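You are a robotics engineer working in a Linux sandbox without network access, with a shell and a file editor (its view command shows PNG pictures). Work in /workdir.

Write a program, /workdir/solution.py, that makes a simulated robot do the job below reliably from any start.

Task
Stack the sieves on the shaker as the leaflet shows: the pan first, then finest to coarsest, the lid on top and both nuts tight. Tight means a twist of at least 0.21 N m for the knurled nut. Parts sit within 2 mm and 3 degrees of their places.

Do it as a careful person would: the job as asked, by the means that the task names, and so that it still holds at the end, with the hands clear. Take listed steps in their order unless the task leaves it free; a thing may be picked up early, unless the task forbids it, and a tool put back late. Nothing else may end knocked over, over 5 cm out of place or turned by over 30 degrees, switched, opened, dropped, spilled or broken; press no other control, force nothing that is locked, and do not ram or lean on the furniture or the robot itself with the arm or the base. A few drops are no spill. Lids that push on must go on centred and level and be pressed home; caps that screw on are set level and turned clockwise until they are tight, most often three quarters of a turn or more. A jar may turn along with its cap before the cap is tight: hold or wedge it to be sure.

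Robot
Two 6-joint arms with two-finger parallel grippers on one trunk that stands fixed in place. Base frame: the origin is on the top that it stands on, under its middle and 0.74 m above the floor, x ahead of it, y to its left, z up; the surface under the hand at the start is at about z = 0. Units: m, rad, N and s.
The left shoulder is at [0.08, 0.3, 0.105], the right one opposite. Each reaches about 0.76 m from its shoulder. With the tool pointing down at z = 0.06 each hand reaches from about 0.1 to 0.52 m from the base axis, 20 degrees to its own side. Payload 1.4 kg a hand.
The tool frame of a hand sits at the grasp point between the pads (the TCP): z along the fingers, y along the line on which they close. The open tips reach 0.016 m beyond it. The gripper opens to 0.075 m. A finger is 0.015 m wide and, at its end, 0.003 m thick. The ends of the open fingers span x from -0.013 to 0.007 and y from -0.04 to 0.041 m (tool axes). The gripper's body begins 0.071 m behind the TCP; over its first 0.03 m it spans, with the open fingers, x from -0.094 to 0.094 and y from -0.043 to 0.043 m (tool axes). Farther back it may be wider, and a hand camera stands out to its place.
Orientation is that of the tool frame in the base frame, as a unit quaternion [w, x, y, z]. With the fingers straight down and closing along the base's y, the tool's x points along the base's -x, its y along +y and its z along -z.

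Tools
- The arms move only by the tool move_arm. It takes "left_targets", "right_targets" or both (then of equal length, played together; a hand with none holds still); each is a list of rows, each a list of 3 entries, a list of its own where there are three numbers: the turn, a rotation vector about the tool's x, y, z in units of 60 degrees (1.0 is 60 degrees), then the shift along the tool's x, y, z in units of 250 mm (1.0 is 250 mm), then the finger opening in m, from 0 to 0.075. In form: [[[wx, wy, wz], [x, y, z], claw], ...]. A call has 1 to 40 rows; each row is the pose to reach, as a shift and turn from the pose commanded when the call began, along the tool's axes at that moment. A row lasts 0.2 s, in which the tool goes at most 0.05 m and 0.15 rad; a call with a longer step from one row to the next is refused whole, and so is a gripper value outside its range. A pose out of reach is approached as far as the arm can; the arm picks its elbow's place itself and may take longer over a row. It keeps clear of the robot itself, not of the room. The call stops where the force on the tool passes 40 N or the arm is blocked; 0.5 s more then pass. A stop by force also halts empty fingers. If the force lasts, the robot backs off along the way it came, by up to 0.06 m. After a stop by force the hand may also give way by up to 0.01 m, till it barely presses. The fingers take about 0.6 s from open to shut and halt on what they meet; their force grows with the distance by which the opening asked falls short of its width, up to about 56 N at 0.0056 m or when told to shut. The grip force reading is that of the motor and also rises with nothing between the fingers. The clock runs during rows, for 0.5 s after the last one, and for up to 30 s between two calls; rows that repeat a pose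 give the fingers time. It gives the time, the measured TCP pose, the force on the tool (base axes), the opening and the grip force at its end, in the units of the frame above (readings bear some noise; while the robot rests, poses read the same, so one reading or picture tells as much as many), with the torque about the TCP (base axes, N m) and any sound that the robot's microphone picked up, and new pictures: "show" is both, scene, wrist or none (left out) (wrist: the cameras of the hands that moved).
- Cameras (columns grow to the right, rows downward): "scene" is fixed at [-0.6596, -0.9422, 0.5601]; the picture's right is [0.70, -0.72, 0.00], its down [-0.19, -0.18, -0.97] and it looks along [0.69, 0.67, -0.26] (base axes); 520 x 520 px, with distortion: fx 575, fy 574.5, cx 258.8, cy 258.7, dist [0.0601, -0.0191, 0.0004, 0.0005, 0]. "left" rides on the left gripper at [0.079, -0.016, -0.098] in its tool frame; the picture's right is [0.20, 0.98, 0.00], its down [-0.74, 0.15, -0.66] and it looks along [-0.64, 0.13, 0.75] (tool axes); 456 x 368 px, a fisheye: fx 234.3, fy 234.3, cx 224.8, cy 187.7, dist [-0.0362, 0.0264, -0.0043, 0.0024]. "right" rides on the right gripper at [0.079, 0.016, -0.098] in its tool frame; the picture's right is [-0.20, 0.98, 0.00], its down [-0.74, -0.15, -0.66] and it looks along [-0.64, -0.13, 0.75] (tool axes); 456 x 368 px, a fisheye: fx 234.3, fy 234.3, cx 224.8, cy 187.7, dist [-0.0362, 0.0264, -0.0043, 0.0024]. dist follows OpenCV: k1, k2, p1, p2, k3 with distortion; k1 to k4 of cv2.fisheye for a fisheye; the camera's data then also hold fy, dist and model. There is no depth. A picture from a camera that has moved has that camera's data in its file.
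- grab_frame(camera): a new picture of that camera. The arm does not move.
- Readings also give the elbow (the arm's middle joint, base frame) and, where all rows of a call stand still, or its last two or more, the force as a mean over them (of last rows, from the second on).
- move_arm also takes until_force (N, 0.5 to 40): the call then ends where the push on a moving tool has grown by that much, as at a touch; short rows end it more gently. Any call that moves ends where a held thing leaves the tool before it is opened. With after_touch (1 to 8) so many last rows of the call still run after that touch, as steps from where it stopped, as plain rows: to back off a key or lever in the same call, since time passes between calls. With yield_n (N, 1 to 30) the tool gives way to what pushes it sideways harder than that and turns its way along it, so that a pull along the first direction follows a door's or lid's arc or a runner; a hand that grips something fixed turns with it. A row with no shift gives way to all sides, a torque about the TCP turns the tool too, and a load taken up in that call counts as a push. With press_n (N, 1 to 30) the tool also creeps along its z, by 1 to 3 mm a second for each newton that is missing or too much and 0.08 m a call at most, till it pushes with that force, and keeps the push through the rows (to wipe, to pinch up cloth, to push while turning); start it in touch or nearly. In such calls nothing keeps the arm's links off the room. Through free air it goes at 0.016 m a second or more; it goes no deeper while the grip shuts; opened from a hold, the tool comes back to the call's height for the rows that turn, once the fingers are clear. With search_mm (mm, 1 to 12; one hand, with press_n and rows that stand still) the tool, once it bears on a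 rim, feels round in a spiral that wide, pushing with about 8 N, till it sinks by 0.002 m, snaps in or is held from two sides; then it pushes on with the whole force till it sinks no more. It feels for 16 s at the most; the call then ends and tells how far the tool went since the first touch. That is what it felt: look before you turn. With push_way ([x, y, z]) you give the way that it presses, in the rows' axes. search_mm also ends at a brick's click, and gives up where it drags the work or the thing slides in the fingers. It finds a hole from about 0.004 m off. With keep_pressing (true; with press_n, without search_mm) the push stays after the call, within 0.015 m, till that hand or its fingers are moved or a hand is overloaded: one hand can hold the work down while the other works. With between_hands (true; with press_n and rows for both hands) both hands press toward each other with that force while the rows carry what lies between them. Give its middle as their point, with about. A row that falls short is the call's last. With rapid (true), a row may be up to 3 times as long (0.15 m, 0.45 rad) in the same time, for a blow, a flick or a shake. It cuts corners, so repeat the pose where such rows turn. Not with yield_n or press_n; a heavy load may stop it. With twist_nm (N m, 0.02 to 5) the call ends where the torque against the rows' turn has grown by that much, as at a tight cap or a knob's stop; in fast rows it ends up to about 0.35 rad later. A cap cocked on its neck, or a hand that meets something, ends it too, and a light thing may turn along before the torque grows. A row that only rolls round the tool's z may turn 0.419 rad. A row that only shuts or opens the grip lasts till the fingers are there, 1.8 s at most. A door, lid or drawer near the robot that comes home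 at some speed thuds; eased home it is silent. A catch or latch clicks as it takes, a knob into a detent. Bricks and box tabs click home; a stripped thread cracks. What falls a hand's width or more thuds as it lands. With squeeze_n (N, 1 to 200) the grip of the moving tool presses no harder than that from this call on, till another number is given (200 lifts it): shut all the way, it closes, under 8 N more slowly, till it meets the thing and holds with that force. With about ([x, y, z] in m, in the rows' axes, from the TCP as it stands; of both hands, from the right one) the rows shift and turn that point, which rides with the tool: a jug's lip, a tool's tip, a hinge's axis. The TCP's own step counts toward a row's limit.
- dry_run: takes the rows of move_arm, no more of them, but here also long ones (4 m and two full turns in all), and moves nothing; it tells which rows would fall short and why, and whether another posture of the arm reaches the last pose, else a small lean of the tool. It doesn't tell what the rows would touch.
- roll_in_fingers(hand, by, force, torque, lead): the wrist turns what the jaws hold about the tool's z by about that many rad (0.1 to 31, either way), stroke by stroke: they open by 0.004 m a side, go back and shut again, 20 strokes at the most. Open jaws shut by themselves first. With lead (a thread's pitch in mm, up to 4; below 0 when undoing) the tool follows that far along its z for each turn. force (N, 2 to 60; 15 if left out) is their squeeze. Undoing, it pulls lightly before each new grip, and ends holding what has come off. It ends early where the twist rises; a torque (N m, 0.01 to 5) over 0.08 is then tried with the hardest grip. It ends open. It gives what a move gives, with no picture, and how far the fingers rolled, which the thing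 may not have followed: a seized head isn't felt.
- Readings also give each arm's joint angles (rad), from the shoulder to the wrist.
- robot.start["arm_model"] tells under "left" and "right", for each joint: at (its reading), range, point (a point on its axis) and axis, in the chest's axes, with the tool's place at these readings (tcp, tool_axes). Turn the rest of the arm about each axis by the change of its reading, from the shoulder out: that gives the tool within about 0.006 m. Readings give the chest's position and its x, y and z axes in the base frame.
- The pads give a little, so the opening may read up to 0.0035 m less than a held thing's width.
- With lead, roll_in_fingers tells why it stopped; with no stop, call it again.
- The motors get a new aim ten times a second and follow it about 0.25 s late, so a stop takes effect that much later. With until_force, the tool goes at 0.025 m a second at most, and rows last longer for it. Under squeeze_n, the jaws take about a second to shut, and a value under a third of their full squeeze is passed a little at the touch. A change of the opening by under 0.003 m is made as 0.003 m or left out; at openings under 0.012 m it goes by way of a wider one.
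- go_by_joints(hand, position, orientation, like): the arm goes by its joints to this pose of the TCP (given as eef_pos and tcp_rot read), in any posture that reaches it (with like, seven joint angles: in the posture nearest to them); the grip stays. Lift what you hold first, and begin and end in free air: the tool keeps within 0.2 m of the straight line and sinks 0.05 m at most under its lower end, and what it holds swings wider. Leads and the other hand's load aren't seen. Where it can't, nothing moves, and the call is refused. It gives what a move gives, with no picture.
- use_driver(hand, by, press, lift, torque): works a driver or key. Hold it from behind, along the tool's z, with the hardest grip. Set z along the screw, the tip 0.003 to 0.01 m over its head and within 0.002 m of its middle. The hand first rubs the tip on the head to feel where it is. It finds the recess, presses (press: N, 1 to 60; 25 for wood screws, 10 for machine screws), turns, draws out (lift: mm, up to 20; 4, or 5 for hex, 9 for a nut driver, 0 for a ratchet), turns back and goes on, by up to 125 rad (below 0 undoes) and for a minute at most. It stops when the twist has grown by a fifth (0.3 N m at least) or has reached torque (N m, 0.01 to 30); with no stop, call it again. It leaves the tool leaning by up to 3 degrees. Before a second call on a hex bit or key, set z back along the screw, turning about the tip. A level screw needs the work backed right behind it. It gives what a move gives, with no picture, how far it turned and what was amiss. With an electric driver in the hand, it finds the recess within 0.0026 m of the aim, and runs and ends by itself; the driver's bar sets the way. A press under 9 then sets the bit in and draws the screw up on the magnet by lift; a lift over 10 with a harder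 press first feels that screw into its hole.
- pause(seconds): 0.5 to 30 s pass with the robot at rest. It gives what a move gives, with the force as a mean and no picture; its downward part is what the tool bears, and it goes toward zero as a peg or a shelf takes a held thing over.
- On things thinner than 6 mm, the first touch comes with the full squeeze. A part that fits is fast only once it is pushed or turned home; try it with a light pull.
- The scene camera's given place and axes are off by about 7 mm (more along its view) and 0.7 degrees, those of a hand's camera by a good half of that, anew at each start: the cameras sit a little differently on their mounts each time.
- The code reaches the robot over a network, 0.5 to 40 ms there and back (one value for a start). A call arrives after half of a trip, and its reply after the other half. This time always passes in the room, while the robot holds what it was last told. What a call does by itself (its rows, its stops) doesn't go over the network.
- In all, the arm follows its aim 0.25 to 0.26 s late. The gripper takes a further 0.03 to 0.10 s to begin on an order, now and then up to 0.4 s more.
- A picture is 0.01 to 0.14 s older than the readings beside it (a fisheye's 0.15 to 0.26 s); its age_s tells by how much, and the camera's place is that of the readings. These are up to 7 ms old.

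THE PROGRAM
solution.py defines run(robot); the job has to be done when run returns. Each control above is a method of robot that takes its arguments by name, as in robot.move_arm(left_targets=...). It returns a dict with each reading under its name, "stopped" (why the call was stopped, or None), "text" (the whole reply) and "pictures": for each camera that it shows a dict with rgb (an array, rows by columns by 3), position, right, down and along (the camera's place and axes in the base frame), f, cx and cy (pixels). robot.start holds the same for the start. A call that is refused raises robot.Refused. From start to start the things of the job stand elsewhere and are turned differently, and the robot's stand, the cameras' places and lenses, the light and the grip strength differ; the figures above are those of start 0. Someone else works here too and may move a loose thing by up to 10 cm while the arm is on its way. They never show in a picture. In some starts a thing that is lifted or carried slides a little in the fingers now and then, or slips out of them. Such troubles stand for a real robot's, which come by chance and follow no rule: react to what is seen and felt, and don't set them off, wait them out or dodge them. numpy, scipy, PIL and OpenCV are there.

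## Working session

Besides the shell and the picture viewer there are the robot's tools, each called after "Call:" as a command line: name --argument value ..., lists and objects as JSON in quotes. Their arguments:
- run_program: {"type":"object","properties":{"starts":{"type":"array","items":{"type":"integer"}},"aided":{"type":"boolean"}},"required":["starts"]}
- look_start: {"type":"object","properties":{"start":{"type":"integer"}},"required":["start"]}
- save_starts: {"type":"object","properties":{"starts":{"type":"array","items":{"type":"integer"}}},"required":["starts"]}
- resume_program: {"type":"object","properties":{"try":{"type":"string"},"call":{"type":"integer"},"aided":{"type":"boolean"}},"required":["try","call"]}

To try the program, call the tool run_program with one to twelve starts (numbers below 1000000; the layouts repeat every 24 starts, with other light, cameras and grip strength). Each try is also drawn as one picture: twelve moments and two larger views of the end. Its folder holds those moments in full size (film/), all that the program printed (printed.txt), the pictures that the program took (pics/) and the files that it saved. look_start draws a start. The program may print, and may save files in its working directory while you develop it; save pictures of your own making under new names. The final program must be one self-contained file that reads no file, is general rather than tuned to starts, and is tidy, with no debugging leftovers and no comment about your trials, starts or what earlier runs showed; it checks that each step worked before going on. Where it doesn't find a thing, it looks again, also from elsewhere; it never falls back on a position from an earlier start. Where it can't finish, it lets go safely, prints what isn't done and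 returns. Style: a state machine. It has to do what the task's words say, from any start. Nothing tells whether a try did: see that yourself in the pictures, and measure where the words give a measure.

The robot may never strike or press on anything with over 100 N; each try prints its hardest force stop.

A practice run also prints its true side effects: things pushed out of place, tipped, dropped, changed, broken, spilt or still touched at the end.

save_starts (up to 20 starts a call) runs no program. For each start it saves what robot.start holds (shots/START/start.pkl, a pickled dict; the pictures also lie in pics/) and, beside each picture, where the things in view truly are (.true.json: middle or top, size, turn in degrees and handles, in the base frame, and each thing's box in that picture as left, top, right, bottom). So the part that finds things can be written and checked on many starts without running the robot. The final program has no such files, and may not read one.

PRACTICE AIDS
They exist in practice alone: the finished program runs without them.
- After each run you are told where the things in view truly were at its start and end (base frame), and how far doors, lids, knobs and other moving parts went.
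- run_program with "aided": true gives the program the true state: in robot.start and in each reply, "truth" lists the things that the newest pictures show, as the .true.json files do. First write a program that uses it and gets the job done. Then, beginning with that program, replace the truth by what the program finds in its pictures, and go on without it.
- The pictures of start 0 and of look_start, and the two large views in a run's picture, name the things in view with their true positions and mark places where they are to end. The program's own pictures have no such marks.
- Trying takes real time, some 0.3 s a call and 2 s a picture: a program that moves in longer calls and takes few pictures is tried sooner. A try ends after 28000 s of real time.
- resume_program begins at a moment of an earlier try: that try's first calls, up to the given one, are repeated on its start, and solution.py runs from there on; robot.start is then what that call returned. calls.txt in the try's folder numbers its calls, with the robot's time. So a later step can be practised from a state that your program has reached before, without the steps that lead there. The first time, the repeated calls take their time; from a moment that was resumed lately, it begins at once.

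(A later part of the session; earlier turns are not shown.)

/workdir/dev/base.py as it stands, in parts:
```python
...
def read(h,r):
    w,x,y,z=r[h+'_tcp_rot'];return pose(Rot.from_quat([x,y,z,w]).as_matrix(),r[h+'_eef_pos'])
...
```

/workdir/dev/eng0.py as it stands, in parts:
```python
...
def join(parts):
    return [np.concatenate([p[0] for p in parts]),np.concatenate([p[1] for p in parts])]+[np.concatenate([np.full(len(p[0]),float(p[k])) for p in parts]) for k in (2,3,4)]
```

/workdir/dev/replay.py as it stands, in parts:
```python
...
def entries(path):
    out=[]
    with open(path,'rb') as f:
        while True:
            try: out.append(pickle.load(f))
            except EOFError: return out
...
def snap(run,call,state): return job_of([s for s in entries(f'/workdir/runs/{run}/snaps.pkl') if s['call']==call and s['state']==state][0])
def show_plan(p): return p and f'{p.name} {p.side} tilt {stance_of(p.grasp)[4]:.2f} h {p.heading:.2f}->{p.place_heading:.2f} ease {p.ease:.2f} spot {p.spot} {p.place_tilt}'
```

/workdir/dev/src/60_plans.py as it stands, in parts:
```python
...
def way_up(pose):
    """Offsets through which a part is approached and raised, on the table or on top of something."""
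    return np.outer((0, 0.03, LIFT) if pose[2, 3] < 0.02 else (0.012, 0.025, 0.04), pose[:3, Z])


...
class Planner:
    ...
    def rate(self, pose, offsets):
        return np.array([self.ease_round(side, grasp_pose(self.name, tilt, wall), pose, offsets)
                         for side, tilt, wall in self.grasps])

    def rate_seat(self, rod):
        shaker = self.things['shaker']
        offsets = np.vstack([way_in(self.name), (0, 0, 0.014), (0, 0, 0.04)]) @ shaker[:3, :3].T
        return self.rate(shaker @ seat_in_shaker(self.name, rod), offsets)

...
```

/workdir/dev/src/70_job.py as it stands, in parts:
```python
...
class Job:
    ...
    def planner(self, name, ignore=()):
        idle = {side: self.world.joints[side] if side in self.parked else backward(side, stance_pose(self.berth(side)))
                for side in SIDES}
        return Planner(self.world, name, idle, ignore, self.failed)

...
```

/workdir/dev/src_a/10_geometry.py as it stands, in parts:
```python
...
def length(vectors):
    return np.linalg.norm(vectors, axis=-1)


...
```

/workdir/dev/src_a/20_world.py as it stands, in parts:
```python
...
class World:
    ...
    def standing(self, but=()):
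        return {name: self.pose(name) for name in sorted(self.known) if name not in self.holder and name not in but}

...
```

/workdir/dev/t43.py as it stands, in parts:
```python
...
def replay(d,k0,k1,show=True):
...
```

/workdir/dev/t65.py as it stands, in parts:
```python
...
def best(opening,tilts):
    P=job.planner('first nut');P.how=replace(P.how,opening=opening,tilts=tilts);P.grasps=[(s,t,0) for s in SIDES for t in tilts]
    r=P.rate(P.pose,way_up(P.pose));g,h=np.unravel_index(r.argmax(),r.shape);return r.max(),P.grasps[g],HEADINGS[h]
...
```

```bash
cd /workdir; export OMP_NUM_THREADS=1 OPENBLAS_NUM_THREADS=1; cat > dev/t66.py <<'EOF'
exec(open('/workdir/dev/replay.py').read())
for run in sorted(sum([glob.glob(f'runs/{a}*') for a in sys.argv[1:]],[])):
    R=entries(run+'/replies.pkl');F={};Q={}
    for r in R:
        s=r['side'];f=np.array(r[s+'_wrist_force']);k=r['tag']
        if length(f)>length(F.get(k,np.zeros(3))):F[k]=f
        Q[k]=min(Q.get(k,9),r[s+'_joint angles'][3])
    print(run[5:],' '.join(f'{k}:{F[k].round().astype(int)}' for k in sorted(F,key=lambda k:-length(F[k]))[:3]),'| elbow',' '.join(f'{k}:{Q[k]:.2f}' for k in sorted(Q,key=Q.get)[:4]))
EOF
python dev/t66.py 036 027; cat > /tmp/q.py <<'EOF'
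exec(open('/workdir/dev/replay.py').read())
job=snap('036_start87',104,'choose');W=job.world
print({n:p[:3,3] for n,p in W.standing().items()},job.eyes.lost,job.eyes.fallen)
P=job.planner('yellow sieve');print(show_plan(P.best()),P.rate(P.pose,way_up(P.pose)).max(),P.rate_seat(0).max())
EOF
python /tmp/q.py; cat dev/t34.py
```

```text
027_start48 bring_over:[-1 -1 -7] carry:[-2 -1 -6] line_up:[ 0  0 -5] | elbow leave_nut:1.05 let_go:1.10 bring_over:1.11 reach_nut:1.15
027_start49 bring_over:[-3  0 -6] lift:[ 1  1 -6] carry:[-2 -2 -4] | elbow leave_nut:0.90 lift:0.95 approach:0.98 reach_nut:1.00
027_start50 carry:[-1  1 -6] bring_over:[-1  0 -6] lift:[-1  0 -6] | elbow leave_nut:0.83 reach_nut:1.01 approach:1.05 lift:1.06
027_start51 lift:[-1  0 -6] bring_over:[-3 -4 -3] line_up:[ 0  1 -5] | elbow let_go:0.91 bring_over:0.98 lift:1.02 line_up:1.06
027_start52 carry:[-1  0 -7] lift:[ 0  0 -6] bring_over:[-2  1 -5] | elbow lift:1.09 approach:1.14 leave_nut:1.18 take:1.24
027_start54 survey:[-3  1 -2] find:[-3  0 -2] draw_back:[ 2 -1  0] | elbow find:1.14 survey:1.31 wake:1.35 finish:1.94
027_start59 bring_over:[-2  0 -5] lift:[ 0  0 -5] carry:[-1 -1 -5] | elbow leave_nut:0.92 reach_nut:1.03 let_go:1.04 bring_over:1.06
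027_start60 bring_over:[-2  1 -6] lift:[-1  1 -6] carry:[-2 -3 -4] | elbow let_go:0.68 bring_over:0.78 line_up:0.90 lower:0.91
027_start61 bring_over:[-2  0 -6] line_up:[ 0  1 -6] lift:[ 0  1 -6] | elbow let_go:0.90 lift:0.90 approach:0.90 leave_nut:0.92
027_start63 lift:[ 0  0 -6] bring_over:[-2  2 -5] carry:[ 0  0 -5] | elbow lift:0.90 approach:0.95 take:1.13 wake:1.28
027_start69 bring_over:[-2 -1 -6] carry:[-2 -1 -6] lift:[ 0  0 -6] | elbow leave_nut:0.65 reach_nut:0.87 tighten:1.03 let_go:1.04
027_start70 lift:[-2  4 -5] carry:[-2  0 -7] bring_over:[-3  0 -6] | elbow lift:0.89 let_go:0.94 approach:0.96 leave_nut:0.99
036_start1008 bring_over:[-3 -2 -7] carry:[-1 -1 -6] lift:[ 0  0 -5] | elbow leave_nut:1.04 let_go:1.09 bring_over:1.13 reach_nut:1.17
036_start1029 carry:[-1 -1 -7] bring_over:[-3 -1 -6] lift:[-1  0 -5] | elbow find:0.90 let_go:0.91 bring_over:0.98 line_up:1.11
036_start1049 carry:[-1  0 -6] bring_over:[-1  1 -5] lift:[ 1  0 -5] | elbow lift:1.09 approach:1.10 leave_nut:1.21 find:1.22
036_start1087 bring_over:[-1  1 -7] lift:[ 0  1 -6] carry:[-1 -4 -3] | elbow leave_nut:0.93 let_go:0.98 reach_nut:1.04 bring_over:1.06
036_start27 bring_over:[-2  0 -7] lift:[-1  0 -6] carry:[ 0  0 -6] | elbow wake:1.22 draw_back:1.22 let_go:1.28 bring_over:1.30
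036_start54 carry:[-2  5 -3] bring_over:[-2  4 -3] line_up:[ 2 -4  1] | elbow bring_over:0.53 let_go:0.63 line_up:0.70 centre:0.73
036_start76 carry:[ 0  1 -7] lift:[ 0  0 -6] bring_over:[-1  1 -5] | elbow lift:1.09 approach:1.13 recover:1.18 leave_nut:1.18
036_start79 bring_over:[-2  1 -6] lift:[ 0  0 -6] run_down:[-1  4 -2] | elbow leave_nut:0.91 let_go:0.97 reach_nut:1.03 bring_over:1.05
036_start81 bring_over:[-2 -1 -7] carry:[-1 -2 -7] lift:[ 0  0 -6] | elbow leave_nut:0.98 reach_nut:1.09 let_go:1.11 bring_over:1.12
036_start87 carry:[-2  0 -7] lift:[-1  1 -6] bring_over:[-1  0 -5] | elbow lift:0.94 approach:0.94 take:1.13 find:1.23
036_start94 bring_over:[-2  0 -6] carry:[-1  0 -6] lift:[ 0  1 -6] | elbow leave_nut:0.95 lift:0.96 approach:0.97 let_go:0.99
036_start95 carry:[ 0 -2 -7] bring_over:[-3 -2 -6] line_up:[-1  0 -6] | elbow let_go:1.00 bring_over:1.00 leave_nut:1.01 reach_nut:1.12
{'black sieve': array([ 0.4186,  0.5356, -0.    ]), 'blue sieve': array([0.3718, 0.3097, 0.0735]), 'first nut': array([0.2122, 0.2043, 0.    ]), 'green sieve': array([0.3712, 0.3097, 0.0994]), 'lid': array([ 0.4595,  0.0773, -0.0005]), 'pan': array([0.3718, 0.3094, 0.0475]), 'red sieve': array([ 0.183 ,  0.6244, -0.0001]), 'second nut': array([ 0.1788,  0.3141, -0.    ]), 'shaker': array([0.3717, 0.3095, 0.0004]), 'yellow sieve': array([ 0.4177,  0.5346, -0.0002])} {'ring 3', 'ring 1', 'ring 5', 'black sieve', 'ring 2', 'ring 6', 'ring 4'} {}
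None 0.14612079631593317 0.8287021780014038
exec(open('/workdir/dev/lib.py').read())
SH={0:(.368,.010),1:(.36,.105),2:(.320,.112),3:(.37,.207),4:(.374,.209),5:(.37,.01),6:(.369,-.184),7:(.374,.105),8:(.365,.062),9:(.37,.01),10:(.37,-.04),11:(.373,.11),12:(.374,.212),13:(.378,.109),14:(.36,.01),15:(.372,.31),16:(.369,-.091),17:(.37,.209),18:(.36,.01),19:(.37,.06),20:(.361,.103),21:(.38,-.09),22:(.355,.11),23:(.37,.01)}
def layout(st):
    T={};nuts=[]
    for f in glob.glob(f'/workdir/shots/{st}/pics/*.true.json'):
        tr=json.load(open(f));tr=tr if isinstance(tr,list) else tr.get('things',tr)
        for n,P in truth_poses(tr).items():
            if n in NUTS:
                if all(length(P[:2,3]-Q[:2,3])>.01 for Q in nuts): nuts.append(P)
            else: T[n]=P
    T.update(zip(NUTS,nuts));return T
def mkworld(st):
    w=World({s:np.zeros(6) for s in SIDES})
    for s in SIDES: w.joints[s]=backward(s,stance_pose(sight(s,.2,.8 if SH[st][1]>-.1 or s=='right' else .2)))
    for n,P in layout(st).items(): w.put(n,P,[0]*6);w.sites.append(P[:2,3])
    w.put('shaker',shift([*SH[st],0]),[0]*6);return w
if __name__=='__main__':
  for st in map(int,sys.argv[1:]):
    w=mkworld(st);rods=[1,-1];out=f'{st}:';t=time.time()
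    for n in PARTS:
        if n not in w.known: continue
        for k in range(3):
            p=Planner(w,n,w.joints).best(rods if n in NUTS else (0,))
            if p is None: out+=f' {n[:3]}:NONE';break
            out+=f' {n[:3]}:{p.side[0].upper()}{stance_of(p.grasp)[4]:.1f}/{p.ease:.1f}'+('' if p.spot is None else f'>{p.spot.round(2)}')
            if p.spot is None: break
            w.put(n,shift([*p.spot,0])@turn(Z,yaw_of(w.pose(n))+p.place_heading-p.heading),[0]*6)
        rod=p.rod if p else (rods[0] if n in NUTS else 0)
        w.put(n,w.pose('shaker')@seat_in_shaker(n,rod),[0]*6)
        if rod: rods.remove(rod)
    print(out,f'{time.time()-t:.0f}s',flush=True)
```

```bash
cd /workdir; ls; ls dev dev/src; wc -l dev/src/*; cat dev/make.sh; cat /tmp/ed.py; diff -r dev/src dev/src_a
```

```text
__pycache__
dev
pics
runs
shots
solution.py
start0
view
dev:
ba.py
base.py
cams.pkl
cols.pkl
crops.py
drop.py
endpics.py
eng0.py
eng1.py
final_a.py
kin0.py
lib.py
logger.py
make.sh
mkresume.py
mont.py
montage.py
obs.pkl
replay.py
resume.py
rig.py
rig2.py
ringcases.pkl
sag.pkl
sh.pkl
sh2.pkl
sh3.pkl
show.py
show2.py
src
src_025
src_a
sweep.pkl
t1.py
t10.py
t11.py
t12.py
t13.py
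t14.py
t15.py
t16.py
t17.py
t18.py
t19.py
t2.py
t20.py
t21.py
t22.py
t23.py
t24.py
t25.py
t26.py
t27.py
t28.py
t29.py
t3.py
t30.py
t31.py
t32.py
t33.py
t34.py
t35.py
t36.py
t37.py
t38.py
t39.py
t4.py
t40.py
t41.py
t42.py
t43.py
t44.py
t45.py
t46.py
t47.py
t48.py
t49.py
t5.py
t50.py
t51.py
t52.py
t53.py
t54.py
t55.py
t56.py
t57.py
t58.py
t59.py
t6.py
t60.py
t61.py
t62.py
t63.py
t64.py
t65.py
t66.py
t7.py
t8.py
t9.py
table.py
w.py
x14.py
x17.py
x20.py
x21.py
x22.py
x23.py
zoom.py

dev/src:
10_geometry.py
20_world.py
30_models.py
32_view.py
40_space.py
45_eyes.py
50_arm.py
60_plans.py
70_job.py
   190 dev/src/10_geometry.py
   139 dev/src/20_world.py
   177 dev/src/30_models.py
   205 dev/src/32_view.py
   166 dev/src/40_space.py
   356 dev/src/45_eyes.py
   181 dev/src/50_arm.py
   229 dev/src/60_plans.py
   588 dev/src/70_job.py
  2231 total
#!/bin/sh
# make.sh [extra files]: concatenate the modules into solution.py
cd /workdir; cat dev/src/*.py "$@" > solution.py; python -m py_compile solution.py && wc -l solution.py
def sub(path, old, new, count=1):
    s=open(path).read(); assert s.count(old)>=1,(path,old[:60]); assert count!=1 or s.count(old)==1,(path,old[:60],s.count(old))
    open(path,'w').write(s.replace(old,new))
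g,w,m,v,sp,e,a,p,j=[f'/workdir/dev/src/{n}.py' for n in '10_geometry 20_world 30_models 32_view 40_space 45_eyes 50_arm 60_plans 70_job'.split()]
diff -r dev/src/50_arm.py dev/src_a/50_arm.py
30a31
>         self.squeeze = 200
87c88
<             self.take_in(self.robot.move_arm(**{self.side + '_targets': rows}, **options))
---
>             self.take_in(self.robot.move_arm(**{self.side + '_targets': rows}, squeeze_n=self.squeeze, **options))
97,98c98,99
<     def grip(self, opening):
<         self.opening = opening
---
>     def grip(self, opening, squeeze=200):
>         self.opening, self.squeeze = opening, squeeze
121c122
<         self.opening = opening
---
>         self.opening, self.squeeze = opening, 200
diff -r dev/src/60_plans.py dev/src_a/60_plans.py
18a19
>     squeeze: float
24,26c25,27
< RING_HANDLING = Handling((0.62, 0.78, 0.47, 0.3, 0.1, -0.2), (1, -1), 0.028, 0.018, 0.0026, 1.6, 0.007, 0.07)
< LID_HANDLING = Handling((0.72, 0.84, 0.6, 0.45, 0.2, -0.1), (0,), 0.045, 0.045, 0.0251, 3.1, 0.038, 0.05)
< NUT_HANDLING = Handling((0.6, 0.7, 0.82, 0.47, 0.3, 0.1, -0.2), (0,), 0.048, 0.045, 0.027, 0.5, 0.0145, 0.03)
---
> RING_HANDLING = Handling((0.62, 0.78, 0.47, 0.3, 0.1, -0.2), (1, -1), 0.028, 0.018, 0.0026, 200, 1.6, 0.007, 0.07)
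> LID_HANDLING = Handling((0.72, 0.84, 0.6, 0.45, 0.2, -0.1), (0,), 0.045, 0.045, 0.0251, 200, 3.1, 0.038, 0.05)
> NUT_HANDLING = Handling((0.6, 0.7, 0.82, 0.47, 0.3, 0.1, -0.2), (0,), 0.048, 0.045, 0.027, 30, 0.5, 0.0145, 0.03)
diff -r dev/src/70_job.py dev/src_a/70_job.py
298c298
<         plan, arm = self.plan, self.arm
---
>         plan, arm, how = self.plan, self.arm, handling(self.plan.name)
306c306
<         arm.grip(0)
---
>         arm.grip(0, how.squeeze)
```

```bash
cd /workdir; cat dev/src/10_geometry* dev/src/20_world*
```

```text
"""Stack the test sieves on their shaker, put the lid on and tighten both nuts.

The hand cameras fit edge models of the things; one Kalman filter keeps their
poses together with the errors of both arms. A state machine (class Job) finds,
takes, carries and seats one part after the other and checks every step.
"""
from contextlib import suppress
from dataclasses import dataclass, replace
from functools import cached_property

import cv2
import numpy as np
from scipy.spatial.transform import Rotation

# ------------------------------------------------------------------ the things (m)

RINGS = ['pan', 'blue sieve', 'green sieve', 'yellow sieve', 'red sieve', 'black sieve']
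NUTS = ['first nut', 'second nut']
PARTS = RINGS + ['lid'] + NUTS
UNNAMED = [f'ring {k + 1}' for k in range(len(RINGS))]  # rings whose colour has not been seen yet

RING_R, RING_H, RING_SKIRT = 0.0519, 0.034, 0.008
LID_R, LID_SKIRT, LID_TOP, KNOB_R, KNOB_TOP = 0.054, 0.006, 0.014, 0.0127, 0.038
BUSH_R, BUSH_TOP = 0.0118, 0.022
NUT_R, NUT_H, COLLAR_R, COLLAR_H = 0.0135, 0.015, 0.008, 0.005
PLATE_X, PLATE_Y, PLATE_FOOT, PLATE_TOP = 0.0608, 0.084, 0.0344, 0.045
PAN_SEAT, RING_PITCH, LID_SEAT = 0.047, 0.026, 0.205
ROD_Y, ROD_R, ROD_TOP = 0.070, 0.0037, 0.2496
THREAD_START, THREAD_PITCH = 0.2345, 0.00125  # the first is the height of a nut's underside where the thread takes it

# ------------------------------------------------------------------ poses

X, Y, Z = 0, 1, 2
UP = np.array([0.0, 0.0, 1.0])


def turn(axis, angle):
    """Rotation(s) about a coordinate axis as 4x4 matrices."""
    angle = np.asarray(angle, float)
    i, j = (axis + 1) % 3, (axis + 2) % 3
    pose = np.tile(np.eye(4), angle.shape + (1, 1))
    pose[..., i, i] = pose[..., j, j] = np.cos(angle)
    pose[..., j, i] = np.sin(angle)
    pose[..., i, j] = -np.sin(angle)
    return pose


def shift(offset):
    offset = np.asarray(offset, float)
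    pose = np.tile(np.eye(4), offset.shape[:-1] + (1, 1))
    pose[..., :3, 3] = offset
    return pose


def rise(height):
    return shift(UP * height)


def inverse(pose):
    return np.linalg.inv(pose)


def carry(pose, points):
    """Points (n, 3) as seen from the parent frame of the pose(s)."""
    return np.asarray(points, float) @ pose[..., :3, :3].swapaxes(-1, -2) + pose[..., None, :3, 3]


def upright(six):
    """Pose(s) from x, y, z, the lean about x and y, and the yaw."""
    six = np.asarray(six, float)
    return shift(six[..., :3]) @ turn(X, six[..., 3]) @ turn(Y, six[..., 4]) @ turn(Z, six[..., 5])


def nudge(pose, step):
    """The pose shifted by step[:3] and turned about its own origin by step[3:], in parent axes."""
    moved = shift(pose[:3, 3] + step[:3])
    moved[:3, :3] = Rotation.from_rotvec(step[3:]).as_matrix() @ pose[:3, :3]
    return moved


def step_between(start, end):
    """The step(s) for which nudge(start, step) is end."""
    spin = Rotation.from_matrix(end[..., :3, :3] @ start[..., :3, :3].swapaxes(-1, -2))
    return np.concatenate([end[..., :3, 3] - start[..., :3, 3], spin.as_rotvec()], -1)


def blend(start, end, count):
    step = step_between(start, end)
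    return np.array([nudge(start, step * k / count) for k in range(count + 1)])


def lean_of(pose):
    return np.arccos(np.clip(pose[2, 2], -1, 1))


def yaw_of(pose):
    return np.arctan2(pose[1, 0], pose[0, 0])


def wrap(angle, period=2 * np.pi):
    return (angle + period / 2) % period - period / 2


def grid(*axes):
    return np.stack(np.meshgrid(*axes, indexing='ij'), -1).reshape(-1, len(axes))


def length(vectors):
    return np.linalg.norm(vectors, axis=-1)


# ------------------------------------------------------------------ the arms

SIDES = {'left': 1, 'right': -1}
DOWN = np.diag([-1.0, 1.0, -1.0, 1.0])
UPPER_ARM, FOREARM, WRIST_DROP, SHOULDER_OUT = 0.264, (0.245, 0.060), 0.074, 0.02
WRIST_IN_TOOL = np.array([-0.044, 0.0, -0.1663])
PAD = np.array([0.0, 0.0, 0.008])  # where the fingers bear, in the tool frame
JOINT_LOW = np.array([-2.58, -1.535, 0.035, -1.535, -1.535, -2.059])
JOINT_HIGH = np.array([2.58, 2.059, 3.054, 1.535, 1.535, 2.059])


def other(side):
    return 'left' if side == 'right' else 'right'


def arm_base(side):
    return np.array([0.06, 0.3 * SIDES[side], 0.105])


def bearing(side, point):
    """Direction of a point from the arm's base."""
    base = arm_base(side)
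    return np.arctan2(point[..., 1] - base[1], point[..., 0] - base[0])


def camera_mount(side):
    sign = SIDES[side]
    return shift([0.0785, -0.016 * sign, -0.0984]) @ turn(Z, 2.9383 * sign) @ turn(Y, 0.7163) @ turn(Z, -np.pi / 2)


def link_frames(side, q):
    """Frames of the upper arm, forearm, wrist link and tool at joint angles q."""
    upper = shift(arm_base(side)) @ turn(Z, q[..., 0]) @ shift([SHOULDER_OUT, 0, 0]) @ turn(Y, q[..., 1])
    fore = upper @ rise(UPPER_ARM) @ turn(Y, q[..., 2] - np.pi / 2)
    wrist = fore @ shift([FOREARM[0], 0, FOREARM[1]]) @ turn(Y, q[..., 3] - np.pi / 2)
    tool = wrist @ rise(-WRIST_DROP) @ turn(X, q[..., 4]) @ turn(Z, q[..., 5]) @ DOWN @ shift(-WRIST_IN_TOOL)
    return upper, fore, wrist, tool


def forward(side, q):
    return link_frames(side, q)[-1]


def backward(side, tool):
    """Joint angles for tool pose(s); NaN where the arm is too short."""
    centre = carry(tool, [WRIST_IN_TOOL])[..., 0, :] - arm_base(side)
    swing = np.arctan2(centre[..., 1], centre[..., 0])
    hand = turn(Z, -swing) @ tool @ DOWN
    pitch = np.arctan2(hand[..., 0, 2], hand[..., 2, 2])
    out = length(centre[..., :2]) - SHOULDER_OUT + WRIST_DROP * np.sin(pitch)
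    high = centre[..., 2] + WRIST_DROP * np.cos(pitch)
    fore = np.hypot(*FOREARM)
    cosine = (out ** 2 + high ** 2 - UPPER_ARM ** 2 - fore ** 2) / (2 * UPPER_ARM * fore)
    bend = np.arccos(np.where(np.abs(cosine) <= 1, cosine, np.nan))
    shoulder = np.arctan2(out, high) - np.arctan2(fore * np.sin(bend), UPPER_ARM + fore * cosine)
    elbow = bend + np.arctan2(FOREARM[1], FOREARM[0])
    return np.stack([swing, shoulder, elbow, pitch + np.pi - shoulder - elbow,
                     np.arcsin(np.clip(-hand[..., 1, 2], -1, 1)),
                     np.arctan2(hand[..., 1, 0], hand[..., 1, 1])], -1)


def joint_room(q):
    """How far the joints are from their limits; a stretched elbow counts as a limit."""
    room = np.minimum(q - JOINT_LOW, JOINT_HIGH - q).min(-1)
    return np.nan_to_num(np.minimum(room, (q[..., 2] - 0.45) / 2), nan=-1.0)


def stance_pose(stance):
    """Tool pose(s) from x, y, z, the heading and the tilt of the fingers out of the vertical."""
    stance = np.asarray(stance, float)
    return shift(stance[..., :3]) @ turn(Z, stance[..., 3]) @ turn(Y, -stance[..., 4]) @ DOWN


def stance_of(tool):
    heading = np.arctan2(-tool[0, 1], tool[1, 1])
    ahead = tool[0, 2] * np.cos(heading) + tool[1, 2] * np.sin(heading)
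    return np.r_[tool[:3, 3], heading, np.arctan2(ahead, -tool[2, 2])]


# ------------------------------------------------------------------ what is known

WANDER = np.radians([0.2, 0.2, 0.25, 0.3, 0.3, 0.3])  # the share of the joint errors that changes with posture


class World:
    """Kalman filter over the errors of the arms and cameras and the poses of the things."""

    def __init__(self, joints):
        spreads = {}
        for side in SIDES:
            spreads[side, 'zero'] = np.radians([1.0, 1.0, 1.2, 2.5, 2.0, 2.5])
            spreads[side, 'wander'] = WANDER
            spreads[side, 'base'] = [0.006, 0.006, 0.002]
            spreads[side, 'mount'] = [0.004] * 3 + [0.008] * 3
        for name in PARTS + UNNAMED + ['shaker']:
            spreads[name] = [0.0] * 6
        ends = np.cumsum([len(s) for s in spreads.values()])
        self.slot = {key: slice(end - len(s), end) for (key, s), end in zip(spreads.items(), ends)}
        self.mean = np.zeros(ends[-1])
        self.cov = np.diag(np.concatenate(list(spreads.values())) ** 2)
        self.joints = dict(joints)
        self.known = set()
        self.attitude = {}  # name: the rotation from which its small angles in the state count
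        self.holder = {}  # name: (side, frame in the tool in which its pose is kept)
        self.sites = []  # where things have been seen to stand

    def part(self, key, state=None):
        return (self.mean if state is None else state)[..., self.slot[key]]

    def joint_error(self, side, state=None):
        return self.part((side, 'zero'), state) + self.part((side, 'wander'), state)

    def tool(self, side, state=None):
        joints = self.joints[side] + self.joint_error(side, state)
        return shift(self.part((side, 'base'), state)) @ forward(side, joints)

    def joints_for(self, side, tools):
        """The readings at which the tool truly is at these poses."""
        return backward(side, shift(-self.part((side, 'base'))) @ tools) - self.joint_error(side)

    def mount(self, side, state=None):
        return camera_mount(side) @ upright(self.part((side, 'mount'), state))

    def camera(self, side, state=None):
        return self.tool(side, state) @ self.mount(side, state)

    def pose(self, name, state=None):
        if name in self.holder:
            return self.tool(self.holder[name][0], state) @ self.in_tool(name, state)
        return upright(self.part(name, state)) @ self.attitude[name]

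    def in_tool(self, name, state=None):
        return self.holder[name][1] @ upright(self.part(name, state)) @ self.attitude[name]

    def standing(self, but=()):
        return {name: self.pose(name) for name in sorted(self.known) if name not in self.holder and name not in but}

    def linearise(self, pose_at):
        """A pose that depends on the state, and its derivative by the state."""
        poses = pose_at(self.mean + 1e-6 * np.eye(len(self.mean) + 1, len(self.mean), -1))
        return poses[0], step_between(poses[0], poses[1:]).T / 1e-6

    def expect(self, pose_at):
        pose, slope = self.linearise(pose_at)
        return pose, slope @ self.cov @ slope.T

    def observe(self, pose_at, measured, weight):
        """Take in a measured pose with the information matrix weight."""
        prior = self.mean.copy()
        for _ in range(3):
            pose, slope = self.linearise(pose_at)
            gain = self.cov @ slope.T @ np.linalg.solve(np.eye(6) + weight @ slope @ self.cov @ slope.T, weight)
            self.mean = prior + gain @ (step_between(pose, measured) + slope @ (self.mean - prior))
        self.cov -= gain @ slope @ self.cov
        self.cov = (self.cov + self.cov.T) / 2

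    def arm_moved(self, side, joints):
        distance = length(joints - self.joints[side])
        self.joints[side] = joints
        if distance > 0.003:
            keep, slot = np.exp(-0.04 - distance / 0.8), self.slot[side, 'wander']
            self.mean[slot] *= keep
            self.cov[slot] *= keep
            self.cov[:, slot] *= keep
            self.loosen((side, 'wander'), WANDER * np.sqrt(1 - keep ** 2))

    def loosen(self, key, spread):
        """Allow for a change by this much; that of a held thing is given in the tool's axes."""
        axes = np.kron(np.eye(2), self.holder[key][1][:3, :3]) if key in self.holder else np.eye(len(spread))
        self.cov[self.slot[key], self.slot[key]] += axes.T @ np.diag(np.square(spread)) @ axes

    def put(self, name, pose, spread):
        """Start afresh on a thing that stands at this pose."""
        self.derive(name, lambda state: np.tile(pose, (len(state), 1, 1)), spread)

    def derive(self, name, pose_at, spread, holder=None):
        """Set a thing's pose (in its holder's frame) to a function of the state."""
        slot = self.slot[name]
        pose, slope = self.linearise(pose_at)
        change = np.eye(len(self.mean))
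        change[slot] = slope
        self.cov = change @ self.cov @ change.T
        self.mean[slot] = *pose[:3, 3], 0, 0, 0
        self.attitude[name] = shift(-pose[:3, 3]) @ pose
        self.known.add(name)
        self.holder.pop(name, None)
        if holder:
            self.holder[name] = holder
        self.loosen(name, spread)

    def attach(self, name, side, spread, across):
        """The fingers have shut on a thing and drawn its origin to this y of the tool."""
        frame = inverse(self.tool(side)) @ shift(self.pose(name)[:3, 3])
        self.derive(name, lambda s: inverse(self.tool(side, s) @ frame) @ self.pose(name, s), spread, (side, frame))
        pinched = self.in_tool(name)
        pinched[Y, 3] = across
        self.observe(lambda state: self.in_tool(name, state), pinched, np.diag([0, 0.0004 ** -2, 0, 0, 0, 0]))

    def allow_slide(self, name):
        """A held thing may sink between the pads and pivot about them."""
        into = inverse(self.holder[name][1])
        pivot = np.r_[np.cross(into[:3, Y], self.part(name)[:3] - carry(into, [PAD])[0]), into[:3, Y]]
        ways = np.array([0.003 * np.r_[UP, 0, 0, 0], 0.06 * pivot])
        self.cov[self.slot[name], self.slot[name]] += ways.T @ ways
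        self.loosen(name, [0.0002, 0.0001, 0.0002, 0.004, 0, 0.004])

    def detach(self, name, spread):
        self.derive(name, lambda state: self.pose(name, state), spread)

    def rename(self, old, new):
        self.derive(new, lambda state: self.pose(old, state), [0] * 6)
        self.forget(old)

    def forget(self, name):
        self.holder.pop(name, None)
        self.known.discard(name)
```

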